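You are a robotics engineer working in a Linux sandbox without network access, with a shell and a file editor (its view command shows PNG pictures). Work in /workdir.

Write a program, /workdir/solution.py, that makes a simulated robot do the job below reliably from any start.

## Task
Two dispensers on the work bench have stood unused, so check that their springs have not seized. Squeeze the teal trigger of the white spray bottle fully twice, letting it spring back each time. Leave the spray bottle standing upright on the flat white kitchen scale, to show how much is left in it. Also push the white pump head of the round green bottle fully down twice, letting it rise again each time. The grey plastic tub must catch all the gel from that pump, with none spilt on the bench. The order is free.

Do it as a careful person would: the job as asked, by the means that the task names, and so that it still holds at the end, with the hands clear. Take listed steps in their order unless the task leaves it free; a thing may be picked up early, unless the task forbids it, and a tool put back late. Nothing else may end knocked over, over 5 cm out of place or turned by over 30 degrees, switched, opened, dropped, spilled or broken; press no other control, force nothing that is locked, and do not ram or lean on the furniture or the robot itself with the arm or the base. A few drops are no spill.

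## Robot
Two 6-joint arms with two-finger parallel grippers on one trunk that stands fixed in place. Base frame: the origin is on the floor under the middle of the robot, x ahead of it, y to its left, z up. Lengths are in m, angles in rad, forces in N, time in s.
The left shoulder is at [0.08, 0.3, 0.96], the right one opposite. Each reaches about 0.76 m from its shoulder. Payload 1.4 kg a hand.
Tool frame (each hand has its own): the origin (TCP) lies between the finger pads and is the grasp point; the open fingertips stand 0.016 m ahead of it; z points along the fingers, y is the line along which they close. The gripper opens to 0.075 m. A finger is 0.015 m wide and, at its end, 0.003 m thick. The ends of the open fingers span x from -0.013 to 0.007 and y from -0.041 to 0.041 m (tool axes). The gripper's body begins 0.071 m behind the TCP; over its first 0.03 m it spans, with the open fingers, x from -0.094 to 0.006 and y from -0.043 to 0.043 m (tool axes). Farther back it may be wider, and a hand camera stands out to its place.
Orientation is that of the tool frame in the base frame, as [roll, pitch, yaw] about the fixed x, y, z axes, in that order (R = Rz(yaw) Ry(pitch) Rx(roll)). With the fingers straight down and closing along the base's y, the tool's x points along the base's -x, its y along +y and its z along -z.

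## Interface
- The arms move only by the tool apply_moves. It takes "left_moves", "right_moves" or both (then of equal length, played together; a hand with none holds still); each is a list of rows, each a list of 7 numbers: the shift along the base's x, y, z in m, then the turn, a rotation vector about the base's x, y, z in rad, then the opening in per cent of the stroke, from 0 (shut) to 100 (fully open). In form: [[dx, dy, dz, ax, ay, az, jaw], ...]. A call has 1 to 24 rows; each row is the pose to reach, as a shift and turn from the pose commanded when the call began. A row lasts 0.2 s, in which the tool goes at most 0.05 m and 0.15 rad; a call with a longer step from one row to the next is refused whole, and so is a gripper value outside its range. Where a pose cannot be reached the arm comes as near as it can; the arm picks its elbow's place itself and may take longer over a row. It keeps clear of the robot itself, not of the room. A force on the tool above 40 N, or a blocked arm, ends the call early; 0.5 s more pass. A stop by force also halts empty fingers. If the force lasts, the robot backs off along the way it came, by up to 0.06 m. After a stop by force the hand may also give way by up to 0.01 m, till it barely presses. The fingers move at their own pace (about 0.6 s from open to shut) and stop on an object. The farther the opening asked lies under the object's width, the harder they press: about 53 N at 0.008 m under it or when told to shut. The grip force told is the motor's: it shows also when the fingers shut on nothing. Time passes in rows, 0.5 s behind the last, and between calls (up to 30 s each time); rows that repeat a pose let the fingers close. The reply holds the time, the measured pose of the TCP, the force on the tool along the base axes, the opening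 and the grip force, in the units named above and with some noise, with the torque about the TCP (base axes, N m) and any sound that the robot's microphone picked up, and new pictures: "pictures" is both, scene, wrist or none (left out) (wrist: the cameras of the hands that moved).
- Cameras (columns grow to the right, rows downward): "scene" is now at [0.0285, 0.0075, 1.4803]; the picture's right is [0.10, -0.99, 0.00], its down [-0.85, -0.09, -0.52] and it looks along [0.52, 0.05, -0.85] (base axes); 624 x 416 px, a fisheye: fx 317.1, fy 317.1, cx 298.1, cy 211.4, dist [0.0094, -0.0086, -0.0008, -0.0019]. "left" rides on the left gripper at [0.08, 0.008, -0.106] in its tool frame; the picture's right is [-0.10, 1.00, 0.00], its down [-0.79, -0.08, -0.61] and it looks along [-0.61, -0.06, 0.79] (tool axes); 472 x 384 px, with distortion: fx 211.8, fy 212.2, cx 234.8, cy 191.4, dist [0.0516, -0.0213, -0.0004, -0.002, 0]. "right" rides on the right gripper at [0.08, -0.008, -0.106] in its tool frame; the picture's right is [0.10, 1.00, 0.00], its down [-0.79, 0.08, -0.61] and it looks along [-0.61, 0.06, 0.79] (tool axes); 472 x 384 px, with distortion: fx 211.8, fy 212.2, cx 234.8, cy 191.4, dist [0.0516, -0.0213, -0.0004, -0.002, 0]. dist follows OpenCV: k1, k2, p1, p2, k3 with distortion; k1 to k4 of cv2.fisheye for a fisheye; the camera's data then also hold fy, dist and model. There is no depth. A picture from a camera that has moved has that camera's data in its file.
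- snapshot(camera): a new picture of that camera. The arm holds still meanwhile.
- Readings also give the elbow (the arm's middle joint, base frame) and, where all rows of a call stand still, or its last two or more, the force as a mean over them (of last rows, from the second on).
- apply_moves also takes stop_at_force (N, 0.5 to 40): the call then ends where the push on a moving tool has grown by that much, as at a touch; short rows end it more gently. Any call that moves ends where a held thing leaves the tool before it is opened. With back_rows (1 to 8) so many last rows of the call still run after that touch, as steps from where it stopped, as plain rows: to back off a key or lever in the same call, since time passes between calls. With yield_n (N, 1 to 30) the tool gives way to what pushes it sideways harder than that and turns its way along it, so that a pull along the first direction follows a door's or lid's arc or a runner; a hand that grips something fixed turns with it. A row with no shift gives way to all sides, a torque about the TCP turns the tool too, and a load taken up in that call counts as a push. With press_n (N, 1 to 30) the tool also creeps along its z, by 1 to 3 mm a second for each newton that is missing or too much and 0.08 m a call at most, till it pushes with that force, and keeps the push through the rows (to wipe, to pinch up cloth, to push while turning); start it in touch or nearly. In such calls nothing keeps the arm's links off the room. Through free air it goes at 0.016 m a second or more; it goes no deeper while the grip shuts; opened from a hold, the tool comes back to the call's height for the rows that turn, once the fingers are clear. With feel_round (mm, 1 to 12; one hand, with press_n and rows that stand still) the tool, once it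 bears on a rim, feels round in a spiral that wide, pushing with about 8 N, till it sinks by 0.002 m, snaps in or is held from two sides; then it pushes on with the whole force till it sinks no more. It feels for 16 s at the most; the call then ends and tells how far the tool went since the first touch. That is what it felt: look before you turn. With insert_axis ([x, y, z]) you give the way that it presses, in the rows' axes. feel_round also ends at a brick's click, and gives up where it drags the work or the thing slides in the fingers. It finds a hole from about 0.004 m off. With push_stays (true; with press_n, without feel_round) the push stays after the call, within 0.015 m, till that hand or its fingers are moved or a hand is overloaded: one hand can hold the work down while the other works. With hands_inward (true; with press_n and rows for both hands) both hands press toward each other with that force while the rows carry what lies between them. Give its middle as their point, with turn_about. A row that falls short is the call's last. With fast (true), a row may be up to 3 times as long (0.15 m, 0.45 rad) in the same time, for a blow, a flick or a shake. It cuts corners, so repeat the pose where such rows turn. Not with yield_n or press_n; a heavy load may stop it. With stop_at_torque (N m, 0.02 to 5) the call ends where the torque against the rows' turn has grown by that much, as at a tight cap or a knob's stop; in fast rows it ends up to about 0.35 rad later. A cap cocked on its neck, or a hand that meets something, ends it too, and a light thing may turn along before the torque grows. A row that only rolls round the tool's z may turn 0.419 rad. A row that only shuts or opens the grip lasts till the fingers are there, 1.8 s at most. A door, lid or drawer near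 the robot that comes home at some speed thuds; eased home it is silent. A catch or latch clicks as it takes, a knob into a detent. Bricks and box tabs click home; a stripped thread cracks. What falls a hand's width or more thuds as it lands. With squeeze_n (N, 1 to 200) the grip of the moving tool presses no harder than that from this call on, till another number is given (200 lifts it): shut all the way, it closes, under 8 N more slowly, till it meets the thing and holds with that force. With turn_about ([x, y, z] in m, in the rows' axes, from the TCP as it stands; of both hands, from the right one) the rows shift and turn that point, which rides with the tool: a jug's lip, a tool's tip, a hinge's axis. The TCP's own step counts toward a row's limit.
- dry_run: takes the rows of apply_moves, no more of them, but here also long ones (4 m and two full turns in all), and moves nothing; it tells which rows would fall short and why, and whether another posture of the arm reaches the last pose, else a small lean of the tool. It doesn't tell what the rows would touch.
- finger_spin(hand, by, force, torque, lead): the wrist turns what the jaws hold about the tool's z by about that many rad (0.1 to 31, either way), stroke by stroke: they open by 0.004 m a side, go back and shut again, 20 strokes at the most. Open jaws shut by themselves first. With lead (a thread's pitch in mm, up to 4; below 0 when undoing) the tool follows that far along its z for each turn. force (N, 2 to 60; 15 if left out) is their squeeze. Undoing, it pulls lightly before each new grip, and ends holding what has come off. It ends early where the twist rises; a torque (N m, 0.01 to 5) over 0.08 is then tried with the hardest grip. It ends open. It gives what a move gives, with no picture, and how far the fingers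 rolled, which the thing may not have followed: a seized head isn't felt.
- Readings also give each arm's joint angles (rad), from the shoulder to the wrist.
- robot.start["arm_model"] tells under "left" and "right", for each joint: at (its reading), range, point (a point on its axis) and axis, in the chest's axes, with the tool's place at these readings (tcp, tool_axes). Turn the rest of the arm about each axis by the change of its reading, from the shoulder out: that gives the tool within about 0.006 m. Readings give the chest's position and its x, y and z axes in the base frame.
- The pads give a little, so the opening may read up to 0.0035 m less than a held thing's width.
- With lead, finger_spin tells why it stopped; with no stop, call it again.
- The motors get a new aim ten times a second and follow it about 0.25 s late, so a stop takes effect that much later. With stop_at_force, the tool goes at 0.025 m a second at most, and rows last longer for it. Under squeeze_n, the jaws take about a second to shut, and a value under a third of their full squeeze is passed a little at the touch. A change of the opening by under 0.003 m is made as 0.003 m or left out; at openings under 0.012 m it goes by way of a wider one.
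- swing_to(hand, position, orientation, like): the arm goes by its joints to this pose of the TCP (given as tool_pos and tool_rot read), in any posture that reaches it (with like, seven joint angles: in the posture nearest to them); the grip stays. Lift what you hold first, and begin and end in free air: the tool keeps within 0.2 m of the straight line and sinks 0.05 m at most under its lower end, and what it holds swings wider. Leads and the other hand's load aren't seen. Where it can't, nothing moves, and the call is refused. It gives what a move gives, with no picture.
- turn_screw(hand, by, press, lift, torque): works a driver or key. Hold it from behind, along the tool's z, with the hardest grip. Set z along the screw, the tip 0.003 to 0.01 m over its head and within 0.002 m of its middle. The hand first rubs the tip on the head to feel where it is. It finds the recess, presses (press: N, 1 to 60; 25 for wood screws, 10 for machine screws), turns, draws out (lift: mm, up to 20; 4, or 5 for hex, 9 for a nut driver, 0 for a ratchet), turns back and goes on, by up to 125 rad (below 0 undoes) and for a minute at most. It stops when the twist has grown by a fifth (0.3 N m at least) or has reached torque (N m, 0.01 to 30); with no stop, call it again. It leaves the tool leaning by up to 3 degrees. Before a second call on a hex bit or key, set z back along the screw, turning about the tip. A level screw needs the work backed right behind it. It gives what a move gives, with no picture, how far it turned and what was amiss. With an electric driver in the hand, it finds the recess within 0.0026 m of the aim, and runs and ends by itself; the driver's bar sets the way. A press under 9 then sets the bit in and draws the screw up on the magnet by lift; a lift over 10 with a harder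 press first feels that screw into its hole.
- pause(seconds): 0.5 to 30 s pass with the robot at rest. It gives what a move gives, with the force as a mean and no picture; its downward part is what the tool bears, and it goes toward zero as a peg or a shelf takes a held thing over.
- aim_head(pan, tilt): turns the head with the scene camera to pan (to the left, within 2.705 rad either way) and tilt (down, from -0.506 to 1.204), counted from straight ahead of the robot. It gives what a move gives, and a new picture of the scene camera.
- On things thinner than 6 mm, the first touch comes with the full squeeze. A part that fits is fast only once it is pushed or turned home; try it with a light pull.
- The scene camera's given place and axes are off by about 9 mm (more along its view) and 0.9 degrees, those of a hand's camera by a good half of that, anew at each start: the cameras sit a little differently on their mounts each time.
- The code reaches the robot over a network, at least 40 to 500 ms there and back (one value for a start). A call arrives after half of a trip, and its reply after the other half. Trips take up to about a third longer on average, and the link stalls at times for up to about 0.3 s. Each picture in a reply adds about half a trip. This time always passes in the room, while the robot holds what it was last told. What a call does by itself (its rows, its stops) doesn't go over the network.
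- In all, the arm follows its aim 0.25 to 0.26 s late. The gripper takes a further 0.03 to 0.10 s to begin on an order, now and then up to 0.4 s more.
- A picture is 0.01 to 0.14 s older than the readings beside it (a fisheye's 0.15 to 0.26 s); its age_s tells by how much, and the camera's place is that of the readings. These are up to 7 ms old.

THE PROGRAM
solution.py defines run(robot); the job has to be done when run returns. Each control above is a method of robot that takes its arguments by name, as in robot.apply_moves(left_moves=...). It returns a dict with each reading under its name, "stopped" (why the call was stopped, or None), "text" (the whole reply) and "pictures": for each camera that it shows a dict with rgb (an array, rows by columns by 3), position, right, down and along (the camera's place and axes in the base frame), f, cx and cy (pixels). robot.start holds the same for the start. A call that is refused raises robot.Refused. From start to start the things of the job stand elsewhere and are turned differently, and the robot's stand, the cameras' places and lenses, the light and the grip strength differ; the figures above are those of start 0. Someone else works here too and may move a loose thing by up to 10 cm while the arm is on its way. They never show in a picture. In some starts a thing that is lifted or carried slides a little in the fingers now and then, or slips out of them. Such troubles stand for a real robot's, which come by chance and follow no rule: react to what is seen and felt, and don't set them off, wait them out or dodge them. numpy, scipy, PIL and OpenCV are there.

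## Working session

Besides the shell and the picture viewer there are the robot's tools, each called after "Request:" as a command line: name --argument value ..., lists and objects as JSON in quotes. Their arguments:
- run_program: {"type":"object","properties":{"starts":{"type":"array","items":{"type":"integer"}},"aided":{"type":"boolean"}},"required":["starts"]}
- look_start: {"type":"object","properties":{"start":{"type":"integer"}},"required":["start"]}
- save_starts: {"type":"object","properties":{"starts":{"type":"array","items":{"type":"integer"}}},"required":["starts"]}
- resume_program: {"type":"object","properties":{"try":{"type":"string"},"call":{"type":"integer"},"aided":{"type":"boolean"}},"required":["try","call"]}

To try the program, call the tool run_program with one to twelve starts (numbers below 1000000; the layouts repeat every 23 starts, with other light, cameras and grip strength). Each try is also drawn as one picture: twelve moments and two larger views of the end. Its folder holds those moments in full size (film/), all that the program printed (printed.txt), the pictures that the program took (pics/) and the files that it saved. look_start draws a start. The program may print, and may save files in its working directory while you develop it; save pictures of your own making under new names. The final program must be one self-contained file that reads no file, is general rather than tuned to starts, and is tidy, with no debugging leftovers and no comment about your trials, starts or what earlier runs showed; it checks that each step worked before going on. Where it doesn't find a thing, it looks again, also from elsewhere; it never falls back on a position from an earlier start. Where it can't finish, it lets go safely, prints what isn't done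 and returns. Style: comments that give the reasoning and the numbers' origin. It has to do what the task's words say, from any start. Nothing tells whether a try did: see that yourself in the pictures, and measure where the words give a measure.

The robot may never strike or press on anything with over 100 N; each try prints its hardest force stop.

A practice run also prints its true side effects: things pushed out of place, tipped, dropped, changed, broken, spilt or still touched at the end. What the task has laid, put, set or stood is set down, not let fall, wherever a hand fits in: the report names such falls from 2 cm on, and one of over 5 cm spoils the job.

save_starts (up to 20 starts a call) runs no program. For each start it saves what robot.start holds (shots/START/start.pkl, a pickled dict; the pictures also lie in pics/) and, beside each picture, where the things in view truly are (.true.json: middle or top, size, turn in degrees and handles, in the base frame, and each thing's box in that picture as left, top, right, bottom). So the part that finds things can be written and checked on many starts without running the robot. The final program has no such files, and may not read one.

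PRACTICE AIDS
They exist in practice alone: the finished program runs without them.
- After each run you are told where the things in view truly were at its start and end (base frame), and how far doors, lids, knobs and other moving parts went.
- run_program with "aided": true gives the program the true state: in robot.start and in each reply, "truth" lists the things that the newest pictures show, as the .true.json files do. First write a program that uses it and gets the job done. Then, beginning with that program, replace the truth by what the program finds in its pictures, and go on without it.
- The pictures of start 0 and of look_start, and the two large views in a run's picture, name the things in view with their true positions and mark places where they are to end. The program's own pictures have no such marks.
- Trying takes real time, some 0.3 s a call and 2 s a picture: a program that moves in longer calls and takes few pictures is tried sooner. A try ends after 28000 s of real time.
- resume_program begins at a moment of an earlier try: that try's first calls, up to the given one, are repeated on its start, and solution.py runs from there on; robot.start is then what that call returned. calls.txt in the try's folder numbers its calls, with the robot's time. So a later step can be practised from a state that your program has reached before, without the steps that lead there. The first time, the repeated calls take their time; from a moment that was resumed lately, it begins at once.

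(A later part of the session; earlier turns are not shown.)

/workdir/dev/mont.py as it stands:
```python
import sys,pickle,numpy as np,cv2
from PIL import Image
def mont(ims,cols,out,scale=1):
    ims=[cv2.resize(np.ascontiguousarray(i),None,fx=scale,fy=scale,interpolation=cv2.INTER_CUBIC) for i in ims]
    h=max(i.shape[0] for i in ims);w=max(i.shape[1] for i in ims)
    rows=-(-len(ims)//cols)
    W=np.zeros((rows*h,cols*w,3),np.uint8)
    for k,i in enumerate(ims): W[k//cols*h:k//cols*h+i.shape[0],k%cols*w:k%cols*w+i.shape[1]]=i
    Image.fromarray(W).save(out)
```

```bash
cd /workdir; cat src/3_arm.py
```

```text
# ---------------------------------------------------------------- the arms

# Links and joint ranges as in robot.start["arm_model"]: swing, shoulder, elbow, wrist bend, yaw, roll.
UPPER, FORE, WRIST, CROOK = 0.264, 0.2523, 0.074, 0.2405
TOOL = np.array([0.044, 0, 0.1664])  # from the wrist to the TCP, in tool axes
LOW = np.array([-1.5, -1.536, 0.035, -1.536, -1.536, -2.059])
HIGH = np.array([1.5, 2.059, 3.054, 1.536, 1.536, 2.059])
STIFFNESS = np.array([80, 80, 80, 10, 10, 10.0])  # N m per rad, from the joints' lag under a known push
FRICTION = np.array([3.5, 7, 7, 7, 6, 3.5]) / 1000  # rad by which each joint stops short


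class Arm:
    """One arm, steered by its joints.

    The joints are springs, so a load or a push is made by aiming each joint past its goal by just
    the angle that it will give way. `aim` is what was last commanded, `joints` what was reached.
    """

    def __init__(self, robot, side):
        self.robot, self.side = robot, side
        self.outward = 1 if side == "left" else -1
        self.shoulder = np.array([0.06, 0.3 * self.outward, 0.96])
        self.jaw, self.load = 100, 0.0
        self.read(robot.start)
        self.forget()
        view = View(robot.start["pictures"][side])
        self.camera = self.axes.T @ view.axes, self.axes.T @ (view.eye - self.place)
        self.mount, self.mount_match = np.zeros(3), 0.0

    def forward(self, joints):
        swing, shoulder, elbow, bend, yaw, roll = joints
        fore, dip = shoulder + elbow - CROOK, shoulder + elbow + bend - np.pi / 2
        out = 0.02 + UPPER * np.sin(shoulder) + FORE * np.sin(fore) + WRIST * np.cos(dip)
        up = UPPER * np.cos(shoulder) + FORE * np.cos(fore) - WRIST * np.sin(dip)
        axes = turn_z(swing) @ turn_y(dip) @ turn_z(yaw) @ LEVEL @ turn_z(roll)
        return self.shoulder + turn_z(swing) @ [out, 0, up] + axes @ TOOL, axes

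    def inverse(self, place, axes):
        x, y, z = place - axes @ TOOL - self.shoulder
        swing = np.arctan2(y, x)
        along = turn_z(-swing) @ axes[:, 2]
        yaw, dip = np.arcsin(np.clip(along[1], -1, 1)), np.arctan2(-along[2], along[0])
        out, up = np.hypot(x, y) - 0.02 - WRIST * np.cos(dip), z + WRIST * np.sin(dip)
        fold = np.arccos(np.clip((out ** 2 + up ** 2 - UPPER ** 2 - FORE ** 2) / (2 * UPPER * FORE), -1, 1))
        shoulder = np.arctan2(out, up) - np.arctan2(FORE * np.sin(fold), UPPER + FORE * np.cos(fold))
        rest = (turn_z(swing) @ turn_y(dip) @ turn_z(yaw) @ LEVEL).T @ axes
        bend = dip + np.pi / 2 - shoulder - fold - CROOK
        return np.array([swing, shoulder, fold + CROOK, bend, yaw, np.arctan2(rest[1, 0], rest[0, 0])])

    def room(self, place, axes):
        """The angle left to the nearest joint limit, or to an all but straight elbow."""
        joints = self.inverse(place, axes)
        return min((joints - LOW).min(), (HIGH - joints).min(), joints[2] - CROOK - 0.3)

    def eased(self, place, axes):
        """The pose with the hand turned about the vertical by as little as leaves the joints room."""
        turns = [turn_z(angle) @ axes for angle in sorted(np.arange(-0.6, 0.61, 0.05), key=abs)]
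        return place, max(turns, key=lambda turned: min(self.room(place, turned), 0.18))

    def give(self, joints):
        """How far each joint gives way for each newton that the hand bears upward."""
        height = self.forward(joints)[0][2]
        return np.array([self.forward(joints + step)[0][2] - height for step in 1e-5 * np.eye(6)]) / 1e-5 / STIFFNESS

    def read(self, reply):
        self.place = np.array(reply[self.side + "_tool_pos"])
        self.axes = Rotation.from_euler("xyz", reply[self.side + "_tool_rot"]).as_matrix()
        self.joints = self.inverse(self.place, self.axes)
        self.gap = reply[self.side + "_finger_gap"]

    def forget(self):
        """After a stop the robot counts its moves from where the arm is, so do the same."""
        self.aim, self.bias = self.joints.copy(), np.zeros(6)

    def play(self, aims, pace=0.03, **options):
        """Commands these joint angles in turn, the tool going at most `pace` a row."""
        path = [self.aim]
        for aim in np.clip(aims, LOW + 0.01, HIGH - 0.01):
            (p0, r0), (p1, r1) = self.forward(path[-1]), self.forward(aim)
            swept = max(np.linalg.norm(rotation_vector(r1 @ r0.T)), np.abs(aim - path[-1]).max())
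            count = int(np.ceil(max(np.linalg.norm(p1 - p0) / pace, swept / 0.1, 1)))
            path += list(np.linspace(path[-1], aim, count + 1)[1:])
        for first in range(0, len(path) - 1, 24):
            (p0, r0), *poses = map(self.forward, path[first:first + 25])
            rows = [[*map(float, p - p0), *map(float, rotation_vector(r @ r0.T)), self.jaw] for p, r in poses]
            reply = self.robot.apply_moves(**{self.side + "_moves": rows}, **options)
            self.read(reply)
            if reply["stopped"]:
                self.forget()
                raise Setback(f"the {self.side} arm was stopped: {reply['stopped']}")
            self.aim = path[first + len(rows)]

    def follow(self, poses, pace=0.03):
        """Moves through free air, and learns from what is left over at the end."""
        aims, goal = [], self.joints
        for pose in poses:
            last, goal = goal, self.inverse(*pose)
            aims.append(goal + self.bias + FRICTION * np.tanh((goal - last) / 0.004) + self.load * self.give(goal))
        self.play(aims, pace)
        error = goal - self.joints
        if self.load:
            give = self.give(goal)
            extra = (poses[-1][0][2] - self.place[2]) / (give ** 2 @ STIFFNESS)
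            self.load = np.clip(self.load + 0.8 * extra, 1, 14)
            error -= extra * give
        if np.abs(error).max() > 0.06 and not self.load:  # far more than friction: the command was reset
            self.forget()
        else:
            self.bias += 0.6 * error

    def reach(self, place, axes, tries=1, pace=0.03):
        if self.room(place, axes) < -0.1:
            raise Setback(f"a place is out of the {self.side} arm's reach")
        for _ in range(tries):
            self.follow([(place, axes)], pace)
            if np.linalg.norm(self.place - place) < 0.0015:
                break

    def set_jaw(self, opening, rows=4):
        """Moves the fingers only; 4 rows see them through their whole stroke."""
        self.jaw = opening
        self.play([self.aim] * rows)

    def look(self):
        """A picture of the hand's camera, placed rightly with respect to the fingers."""
        view = View(self.robot.snapshot(camera=self.side)["pictures"][self.side])
        self.axes = view.axes @ self.camera[0].T
        self.place = view.eye - self.axes @ self.camera[1]
        view.eye -= self.axes @ self.mount
        view.screens = [(part, self.axes, self.place) for part in fingers(self.gap).parts + [PALM]]
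        return view

    def calibrate(self):
        """Finds how far the camera sits off its stated place (about 5 mm) from the fingers' outline."""
        view = self.look()
        view.eye, view.axes = self.axes.T @ (view.eye - self.place) + self.mount, self.axes.T @ view.axes
        view.screens = [(PALM, np.eye(3), np.zeros(3))]
        pose, match = track(view, fingers(self.gap), np.zeros(7), [0.005] * 3 + [0] * 4, 36)
        if match > max(self.mount_match, 0.5):
            self.mount, self.mount_match = pose[:3], match

    def sight(self, model, prior, first=False, moving=False):
        """The thing's pose as this hand sees it, in the frame of this arm's readings."""
        view = self.look()
        # Against the scene camera the readings may be 3 cm and 7 degrees off; between two sights, little.
        wide = [0.02, 0.02, 0.02, 0.1, 0.06, 0.06, moving]
        narrow = [0.006, 0.006, 0.006, 0.06, 0.03, 0.03, moving]
        pose, match = track(view, model, prior, wide if first else narrow, 56 if first else 24)
        freed, freed_match = track(view, model, pose, wide, 24)
        if freed_match > match + 0.08:  # the thing is not where it was
            pose, match = freed, freed_match
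        if match < 0.45:  # right fits reach 0.5 to 0.9, wrong ones mostly stay under 0.3
            raise Setback(f"the {self.side} hand does not see the {model.name} where it was")
        return pose

    def solids(self):
        """Rough shapes of hand and arm, for what they hide from the scene camera."""
        swing, shoulder = self.joints[:2]
        elbow = self.shoulder + turn_z(swing) @ [0.02 + UPPER * np.sin(shoulder), 0, UPPER * np.cos(shoulder)]
        wrist = self.place - self.axes @ TOOL
        bend = wrist - WRIST * turn_z(swing) @ turn_y(self.joints[1:4].sum() - np.pi / 2)[:, 0]
        ball = np.array(rings((-45, 25), (0, 50), (45, 25), count=8))
        links = [Part("arm", np.vstack([ball + 1000 * a, ball + 1000 * b]))
                 for a, b in ((self.shoulder, elbow), (elbow, bend), (bend, wrist), (wrist, wrist + 0.06 * self.axes[:, 2]))]
        return ([(part, np.eye(3), np.zeros(3)) for part in links]
                + [(part, self.axes, self.place) for part in fingers(self.gap).parts + [PALM]])
```

```bash
cd /workdir; cat src/4_job.py; cat dev/dbg.py; cat dev/lib.py
```

```text
# ---------------------------------------------------------------- the job

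BENCH = 0.86
# For each thing: height of its foot, its telling colour and that patch's size, least match of a true fit.
WANTED = {SPRAY: (BENCH, "teal", 0.04, 0.65), PUMP: (BENCH + 0.004, "green", 0.08, 0.6),
          SCALE: (BENCH, "white", 0.17, 0.75), TUB: (BENCH, "grey", 0.3, 0.6)}
PAN = np.array([0.018, 0, 0.018])  # middle of the scale's weighing area, clear of display and key
OUTLET = np.array([0.113, 0, 0.163])  # of the pump's spout
PUMP_TOP = 0.185
NECK = np.array([0, 0, 0.190])  # the fingers fit between the shoulder at 179 mm and the collar at 210 mm
# Between the collar's back and the trigger's front, low on the trigger for leverage, under the head's tail.
TRIGGER_GRIP = np.array([0.0135, 0, 0.203])
FLEX = 0.0006  # m per N by which the links bend beyond what the readings show


def lean_of(pose):
    return turn([pose[4], pose[5], 0])


def spot(model, pose, point):
    axes, foot = model.frame(pose)
    return foot + axes @ point


def within(model, pose, place):
    """A place in a thing's own frame."""
    axes, foot = model.frame(pose)
    return axes.T @ (place - foot)


def backed(pose, distance):
    place, axes = pose
    return place - distance * axes[:, 2], axes


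def on_scale(bottle, scale):
    """Upright, with its whole foot on the scale's plate."""
    foot = within(SCALE, scale, spot(SPRAY, bottle, np.zeros(3))) - PAN
    return np.abs(foot[:2]).max() < 0.03 and abs(foot[2]) < 0.012 and np.hypot(*(bottle - scale)[4:6]) < 0.06


def over_tub(pump, tub):
    """How far inside the tub's walls the gel will fall."""
    return (np.array([0.146, 0.167]) - np.abs(within(TUB, tub, spot(PUMP, pump, OUTLET))[:2])).min()


class Job:
    def __init__(self, robot):
        self.robot = robot
        self.left, self.right = Arm(robot, "left"), Arm(robot, "right")
        self.pumps = self.squeezes = 0
        self.weighed = False
        self.seen = {}  # latest pose of each thing by the scene camera

    # ------------------------------------------------------------ looking

    def prepare(self):
        """Lifts the hands straight up (one may start inside the tub) and calibrates their cameras."""
        for arm in (self.left, self.right):
            arm.reach(np.r_[arm.place[:2], max(arm.place[2], 1.0)], pointing(0, 1.4))
            arm.calibrate()
            self.park(arm)
            if arm.mount_match < 0.8:
                arm.calibrate()

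    def park(self, arm, aside=0.33):
        """Near the robot and high, where the hand hides nothing on the bench."""
        arm.reach(np.array([0.36, aside * arm.outward, 1.13]), pointing(0, 0.5))

    def look(self, *models):
        """Takes a scene picture and returns those of the things that it shows."""
        view = View(self.robot.snapshot(camera="scene")["pictures"]["scene"])
        view.screens = self.left.solids() + self.right.solids()
        found = {}
        for model in models:  # tall things first, as they hide the flat ones
            base, colour, size, least = WANTED[model]
            fits = []
            if model in self.seen:
                fits.append(track(view, model, self.seen[model], [0.015, 0.015, 0.012, 0.1, 0.04, 0.04, 0], 14))
            if not fits or fits[0][1] < least + 0.15:
                fits.append(search(view, model, base, colour, size))
            pose, match = max(fits, key=lambda fit: fit[1])
            if match > least:
                found[model] = self.seen[model] = pose
                view.screens += model.solids(pose)
        return found

    def survey(self, *models):
        """Finds the things, if need be with the head turned and the hands moved aside."""
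        found = {}
        for pan, tilt, aside in ((0, 0.8, None), (0, 0.8, 0.48), (0.4, 0.8, None), (-0.4, 0.8, None), (0, 1.05, None)):
            for arm in (self.left, self.right) if aside else ():
                self.park(arm, aside)
            self.robot.aim_head(pan=pan, tilt=tilt)
            found.update(self.look(*models))
            if len(found) == len(models):
                return [found[model] for model in models]
        raise Setback("cannot find the " + " and the ".join(model.name for model in models if model not in found))

    def line_up(self, arm, model, pose, target, tolerance, tries=3, moving=False):
        """Moves to target(pose) and looks, till the hand is where it should be by what it sees."""
        for _ in range(tries):
            arm.reach(*arm.eased(*target(pose)), tries=2, pace=0.02)
            before, pose = pose, arm.sight(model, pose, moving=moving)
            if np.linalg.norm(pose[:3] - before[:3]) > 0.02:
                raise Setback(f"the {model.name} has moved")
            if np.linalg.norm(target(pose)[0] - arm.place) < tolerance:
                break
        if np.linalg.norm(target(pose)[0] - arm.place) > tolerance + 0.003:
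            raise Setback(f"the {arm.side} hand does not come in line with the {model.name}")
        return pose

    # ------------------------------------------------------------ the pump

    def pump(self):
        """Presses the head with the side of the shut fingers, from the right.

        Fingers that point down would fold the weak wrist; lying level and turned well across the
        forearm they load it least, and their camera sees the stem.
        """
        arm = self.right
        pose, tub = self.survey(PUMP, TUB)
        top = spot(PUMP, pose, PUMP_TOP * UP)
        headings = [h for h in np.radians(np.arange(-20, 90)) if arm.room(top, pointing(h, 0.07, np.pi / 2)) > 0.28]
        if not headings:
            raise Setback("the pump is out of reach")

        def touch(pose, above=0.0):
            # The lower finger's side lies 5 mm under the TCP, and its middle 3 mm beside it.
            axes = lean_of(pose) @ pointing(headings[-1], 0.07, np.pi / 2)
            return spot(PUMP, pose, (PUMP_TOP + 0.005 + above) * UP) + 0.003 * axes[:, 0], axes

        arm.jaw = 0
        arm.reach(*arm.eased(*backed(touch(pose, 0.065), 0.04)), tries=2)
        pose = arm.sight(PUMP, pose, first=True)
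        pose = self.line_up(arm, PUMP, pose, lambda p: touch(p, 0.025), 0.003, moving=True)
        found = self.look(PUMP, TUB)
        if len(found) < 2 or over_tub(found[PUMP], found[TUB]) < 0.012:
            raise Setback("the spout is not seen to be over the tub")
        while self.pumps < 2:
            self.press(pose, touch(pose))
            arm.play([arm.inverse(*touch(pose, 0.03)) + arm.bias])
            pose = self.line_up(arm, PUMP, pose, lambda p: touch(p, 0.025), 0.003, moving=True)
            if pose[6] > 0.2:
                self.robot.pause(seconds=3)
                if arm.sight(PUMP, pose, moving=True)[6] > 0.2:
                    raise Setback("the pump head does not rise again")

    def press(self, pose, touch):
        """One stroke, in stages, watching the stem."""
        arm = self.right

        def pushing(force):
            goal = arm.inverse(touch[0] - (0.013 * min(force / 20, 1) + 0.0003 * force) * UP, touch[1])
            return goal + arm.bias - force * arm.give(goal)

        def travel(force):
            return arm.sight(PUMP, pose - np.r_[FLEX * force * UP, np.zeros(4)], moving=True)[6]

        force = 12
        arm.play([pushing(force)] * 3, pace=0.02)
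        if travel(force) < 0.12:
            raise Setback("the finger has missed the pump head")
        # The robot calls the arm blocked when its shoulder lags by 0.175 rad, so stay just under that.
        for lag in (0.14, 0.16):
            force = min(force + (lag - (arm.aim - arm.joints)[1]) / abs(arm.give(arm.joints)[1]), 31)
            arm.play([pushing(force)] * 3, pace=0.02)
        deepest = travel(force)
        if deepest < 0.97:
            # A short nudge gets past the friction of joints and pump, which then holds what was won.
            arm.play([pushing(force + 4)] + [pushing(force + 0.5)] * 2, pace=0.045)
            deepest = max(deepest, travel(force))
        if deepest < 0.8:
            raise Setback("the pump head did not go all the way down")
        self.pumps += 1

    # ------------------------------------------------------------ the spray bottle

    def ease_of(self, place, heading):
        """Joint room of the left arm over the last 4 cm to a level grip, less if its camera nears the tub."""
        pose = place, pointing(heading)
        ease = min(self.left.room(*pose), self.left.room(*backed(pose, 0.04)), 0.3)
        for distance in (0.1, 0.18) if TUB in self.seen else ():  # the camera hangs as low as the rim
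            beside = (np.abs(within(TUB, self.seen[TUB], backed(pose, distance)[0])[:2]) - [0.153, 0.174]).max()
            ease = min(ease, 8 * (beside - 0.02))
        return ease

    def choose(self, place, yaw, quarters, skew):
        """The easiest heading, as an angle from the nozzle: whole quarter turns and up to `skew` more."""
        choices = [(self.ease_of(place, yaw + quarter * np.pi / 2 + off) - 0.6 * abs(off), quarter * np.pi / 2 + off)
                   for quarter in quarters for off in np.linspace(-skew, skew, 9)]
        return max(choices)

    def close_in(self, pose, point, angle, opening):
        """Brings the open left hand round a point of the spray bottle, level and at an angle from the nozzle."""
        arm = self.left

        def target(pose, back=0.0, dip=0.0):
            return backed((spot(SPRAY, pose, point), lean_of(pose) @ pointing(pose[3] + angle, dip)), back)

        arm.jaw = opening
        arm.reach(*arm.eased(*target(pose, 0.125, 0.25)), tries=2)  # dipped, as the camera looks upward
        pose = arm.sight(SPRAY, pose, first=True)
        pose = self.line_up(arm, SPRAY, pose, lambda p: target(p, 0.075, 0.08), 0.006)
        pose = self.line_up(arm, SPRAY, pose, lambda p: target(p, 0.04), 0.002)
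        return self.line_up(arm, SPRAY, pose, target, 0.0025), target

    def weigh(self):
        """Takes the bottle by its neck and stands it on the scale, turned so that its trigger can be reached."""
        arm = self.left
        bottle, scale = self.survey(SPRAY, SCALE)
        if on_scale(bottle, scale):
            self.weighed = True
            return
        ease, angle = self.choose(spot(SPRAY, bottle, NECK), bottle[3], range(4), 0.3)
        if ease < -0.15:
            raise Setback("the spray bottle is out of reach")
        # From the side, one finger has to pass between neck and trigger: 45 mm leave 8 mm each way.
        opening = 60 if abs(np.sin(angle)) > 0.7 else 100
        pose, _ = self.close_in(bottle, NECK, angle, opening)
        offset = pose[:3] - bottle[:3]  # from the scene camera's frame to the arm's
        arm.set_jaw(0)
        if not 0.022 < arm.gap < 0.036:
            raise Setback("the fingers have not shut on the bottle's neck")
        pose = arm.sight(SPRAY, pose)
        free_bias = arm.bias.copy()
        place, axes = arm.place, arm.axes

        # Lifted only just over the scale's height; the bottle weighs some 8 N.
        pan = spot(SCALE, scale, PAN)
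        rise = np.clip(pan[2] - spot(SPRAY, bottle, np.zeros(3))[2], 0, 0.02)
        arm.load = 6.0
        arm.reach(place + 0.01 * UP, axes, pace=0.012)
        arm.reach(place + (rise + 0.022) * UP, axes, tries=3, pace=0.012)
        held = arm.sight(SPRAY, pose + np.r_[arm.place - place, np.zeros(4)])
        slid = (arm.place - place - (held - pose)[:3])[2]
        start = place + (rise + 0.022 + max(slid, 0)) * UP

        end = np.r_[(pan + offset + place - spot(SPRAY, pose, NECK))[:2], start[2]]
        heading = np.arctan2(axes[1, 2], axes[0, 2])
        turned = max(np.radians(np.arange(-70, 41, 5)), key=lambda h: min(
            self.ease_of(end, h) - 0.3 * max(h + 0.4, 0),  # from the left, the hand leaves the scale in view
            self.choose(end, held[3] + h - heading, (1, 3), 0)[0] - 0.03)) - heading
        count = int(max(np.linalg.norm(end - start) / 0.02, abs(turned) / 0.07)) + 2
        way = [(start + share * (end - start), turn_z(share * turned) @ axes) for share in np.linspace(0, 1, count)]
        arm.follow(way, pace=0.025)
        place, axes = way[-1]
        arm.reach(place, axes, tries=2)

        # Bottle and scale in one picture: the camera's own error drops out.
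        self.seen[SPRAY] = np.r_[pan + (SPRAY.height + 0.015) * UP, held[3] + turned, 0, 0, 0]
        for _ in range(4):
            found = self.look(SPRAY, SCALE)
            if len(found) < 2:
                raise Setback("bottle and scale are not seen together")
            bottle, scale = found[SPRAY], found[SCALE]
            shift = spot(SCALE, scale, PAN + NECK + 0.012 * UP) - spot(SPRAY, bottle, NECK)
            tilt = np.r_[(scale - bottle)[4:6], 0]
            if np.linalg.norm(shift[:2]) < 0.008 and np.linalg.norm(tilt) < 0.04:
                break
            place, axes = place + shift * [1, 1, shift[2] > 0], turn(tilt) @ axes
            arm.reach(place, axes, tries=2, pace=0.015)
            self.seen[SPRAY] = np.r_[bottle[:3] + shift, bottle[3], scale[4:6], 0]

        # As the arm stops bearing the weight, the soft joints let the bottle down onto the plate.
        goal = arm.inverse(place + (shift[2] - 0.012 - FLEX * arm.load) * UP, axes)
        arm.play([goal + arm.bias + 0.7 * arm.load * arm.give(goal), goal + free_bias, goal + free_bias], pace=0.01)
        arm.load, arm.bias = 0.0, free_bias
        arm.play([arm.joints + arm.bias])
        arm.set_jaw(opening)

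    def squeeze(self):
        """Squeezes the trigger against the collar, from the side."""
        arm = self.left
        bottle, = self.survey(SPRAY)
        ease, angle = self.choose(spot(SPRAY, bottle, TRIGGER_GRIP), bottle[3], (1, 3), 0.16)
        if ease < -0.1:
            raise Setback("the trigger is turned out of reach")
        # Collar and trigger lie 5 mm deep between the pads, which are wider there than at the tips.
        point = TRIGGER_GRIP - 0.005 * turn_z(angle)[:, 0]
        pose, target = self.close_in(bottle, point, angle, 100)
        while self.squeezes < 2:
            arm.set_jaw(0)
            pulled = arm.sight(SPRAY, pose, moving=True)
            # Over collar and trigger the fingers stand 62 mm apart at rest, and 48 to 53 mm at the stop.
            full = 0.044 < arm.gap < 0.055 and pulled[6] > 0.6 or pulled[6] > 0.9
            self.squeezes += full
            arm.set_jaw(100)
            pose = arm.sight(SPRAY, pulled, moving=True)
            if not full:
                raise Setback("the trigger did not go all the way")
            if pose[6] > 0.3:
                raise Setback("the trigger does not spring back")
            if self.squeezes < 2:
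                pose = self.line_up(arm, SPRAY, np.r_[pose[:6], 0], target, 0.0025)
        self.weighed = False

    # ------------------------------------------------------------ leaving

    def withdraw(self, arm):
        """Takes a hand out the way it came, and parks it."""
        if arm is self.right:
            arm.forget()
            arm.follow([arm.eased(*backed((arm.place + 0.04 * UP, arm.axes), 0.03))])
        else:
            arm.load = 0.0
            arm.set_jaw(max(arm.jaw, 60))
            way = [arm.eased(*backed((arm.place, arm.axes), distance)) for distance in (0.03, 0.06, 0.09)]
            arm.follow(way, pace=0.02)
        self.park(arm)


def run(robot):
    job = Job(robot)
    job.prepare()
    for step, arm, done in ((job.pump, job.right, lambda: job.pumps >= 2), (job.weigh, job.left, lambda: job.weighed),
                            (job.squeeze, job.left, lambda: job.squeezes >= 2), (job.weigh, job.left, lambda: job.weighed)):
        for _ in range(4):
            if done():
                break
            try:
                step()
            except Setback as setback:
                print(setback)
            if arm.place[0] > 0.37:
                job.withdraw(arm)
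    print(job.pumps, job.squeezes, job.weighed)


# ---- debugging wrapper (development only)
import pickle as _pk
LOG=[];TRUTH={}
def _th(n):
    return TRUTH.get(n)
def _true(model):
    n={SPRAY:'spray bottle',PUMP:'stain gel pump bottle',SCALE:'kitchen scale',TUB:'drip tub'}.get(model);s=_th(n)
    if not s: return None
    yaw=np.radians(s['yaw']+{SPRAY:180,PUMP:-90,SCALE:90,TUB:-90}[model])
    z=s['centre'][2]+{SPRAY:.08,PUMP:.07,SCALE:.009,TUB:.05}[model]
    j=_th({SPRAY:'spray bottle trigger',PUMP:'stain gel pump'}.get(model))
    return np.array([*s['centre'][:2],z,yaw,0,0,j['now']/(20 if model is SPRAY else .013) if j else 0]),s.get('tilt')
def _cmp(model,pose):
    t=_true(model)
    if t is None: return 'pose %s'%np.round(pose,3)
    d=pose-t[0];d[3]=wrap(d[3])
    return 'true %s yaw %.0f tilt %s | off %s trav %.2f/%.2f'%(t[0][:3].round(3),np.degrees(wrap(t[0][3])),t[1],(d[:6]*1000).round().astype(int),pose[6],t[0][6])
class _Robot:
    def __init__(s,r): s.r=r;s.start=r.start;s.Refused=r.Refused;s.n=0;s.clock=0
    def __getattr__(s,name):
        def f(**k):
            res=getattr(s.r,name)(**k);s.n+=1;s.clock=res.get('clock',s.clock)
            T=res.get('truth')
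            if T and res.get('pictures'):
                for t in (T['things'] if isinstance(T,dict) else T): TRUTH[t['name']]=t
            if name=='snapshot': LOG.append(dict(kind='pic',n=s.n,cam=k['camera'],pic=res['pictures'][k['camera']],truth=T,fits=[]))
            if name=='apply_moves':
                h='left' if 'left_moves' in k else 'right'
                LOG.append(dict(kind='move',n=s.n,rows=k[h+'_moves'],res={a:b for a,b in res.items() if a not in('pictures','truth')}))
                if 'sound' in res['text'] or 'heard' in res['text']: say('SOUND',[l for l in res['text'].split('\n') if 'sound' in l or 'heard' in l])
            return res
        return f
OUT=[]
def say(*a): OUT.append('%3d %5.1f '%(ROBOT.n,ROBOT.clock)+' '.join(map(str,a)))
def _pic(): return next(e for e in LOG[::-1] if e['kind']=='pic')
_track,_search=track,search
LAST=[]
def track(view,model,*a):
    r=_track(view,model,*a);LAST.append(r[1]);_pic()['fits'].append((model.name,r[0].copy(),r[1],view.eye.copy(),view.axes.copy(),a[0].copy()));return r
def search(view,model,*a):
    r=_search(view,model,*a);LAST.append(-r[1]);_pic()['fits'].append((model.name,r[0].copy(),r[1],view.eye.copy(),view.axes.copy(),None));return r
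def _wrap(cls,name,after):
    old=getattr(cls,name)
    def f(self,*a,**k):
        LAST.clear()
        try: r=old(self,*a,**k)
        except Setback as e:
            say('SETBACK in',name,e,np.round(LAST,2));raise
        after(self,r,*a,**k);return r
    setattr(cls,name,f)
def _after_sight(arm,r,model,*a,**k):
    _pic().update(p=arm.place,R=arm.axes,gap=arm.gap,pose=r.copy())
    say('  sight',model.name[:5],np.round(LAST,2),_cmp(model,r),'tcp',(within(model,r,arm.place)*1000).round(1),'gap %.1f'%(arm.gap*1000),'load %.1f'%arm.load if arm.load else '','lag %.3f'%(arm.aim-arm.joints)[1] if arm.side=='right' else '')
_wrap(Arm,'sight',_after_sight)
_wrap(Arm,'calibrate',lambda arm,r:say('mount',arm.side,(arm.mount*1000).round(1),np.round(LAST,2)))
_wrap(Arm,'forget',lambda arm,r:say('  forget',arm.side))
def _after_look(job,r,*models):
    say('scene',np.round(LAST,2),*['\n            %s %s'%(m.name[:5],_cmp(m,r[m]) if m in r else 'MISSING') for m in models])
    if SPRAY in r and SCALE in r: say('   foot on pan',((within(SCALE,r[SCALE],spot(SPRAY,r[SPRAY],np.zeros(3)))-PAN)*1000).round(),'lean',((r[SPRAY]-r[SCALE])[4:6]*1000).round())
    if PUMP in r and TUB in r: say('   over tub %.3f'%over_tub(r[PUMP],r[TUB]))
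_wrap(Job,'look',_after_look)
for _n in('pump','weigh','squeeze'): _wrap(Job,_n,lambda job,r,_n=_n:say('==',_n,'returned'))
_wrap(Job,'close_in',lambda job,r,pose,point,angle,opening:say('   closed in: angle %.0f heading %.0f'%(np.degrees(angle),np.degrees(wrap(pose[3]+angle))),'joints',job.left.joints.round(2)))
_run=run
def run(robot):
    global ROBOT
    ROBOT=_Robot(robot);np.set_printoptions(suppress=True,linewidth=200)
    try: _run(ROBOT)
    finally:
        _pk.dump(LOG,open('log.pkl','wb'));open('trace.txt','w').write('\n'.join(OUT)+'\n')
import os
os.environ['OMP_NUM_THREADS']='1';os.environ['OPENBLAS_NUM_THREADS']='1'
for f in('0_head','1_models','2_vision'): exec(open(f'/workdir/src/{f}.py').read())
from data import *
from mont import mont
np.set_printoptions(precision=1,suppress=True,linewidth=170)
def tp(e,w):
    p=true_pose(e,w)
    if p is not None: p[6]/={'spray':np.radians(20),'pump':.013}.get(w,1)
    return p
_S={(e['run'],e['cam']):e for e in starts()};_M={}
def mount(e):
    n=e['run'].split('start')[-1];k=(n,e['cam'])
    if k not in _M:
        s=_S[k] if not(e['cam']=='right' and int(n)%23==2) else e
        v=View(s['pic']);v.eye=s['R'].T@(v.eye-s['p']);v.axes=s['R'].T@v.axes;v.screens=[(PALM,np.eye(3),np.zeros(3))]
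        _M[k]=track(v,fingers(s['gap']),np.zeros(7),[.005,.005,.005,0,0,0,0],36)[0][:3]
    return _M[k]
def view_of(e):
    v=View(e['pic'])
    if e['cam']!='scene':
        v.eye=v.eye-e['R']@mount(e)
        v.screens=[(p,e['R'],e['p']) for p in fingers(e['gap']).parts+[PALM]]
    return v
def draw(view,model,pose,size=400,pad=14,full=False):
    l=Outline(view,model,pose)
    box=np.r_[0,0,view.rgb.shape[1::-1]] if full or l.count==0 else np.r_[np.maximum(l.pixels.min(0)-pad,0),l.pixels.max(0)+pad].astype(int)
    im=view.rgb[box[1]:box[3],box[0]:box[2]].astype(np.uint8);scale=size/max(im.shape[:2])
    im=cv2.resize(im,None,fx=scale,fy=scale,interpolation=cv2.INTER_CUBIC)
    if l.count:
      for p,c in zip(l.pixels,l.colour):
        q=((p-box[:2]+.5)*scale-.5).round().astype(int)
        cv2.circle(im,tuple(map(int,q)),1,(255,0,0) if c!='teal' else (255,255,0),-1)
    return im if view.fisheye else im[::-1,::-1]
```

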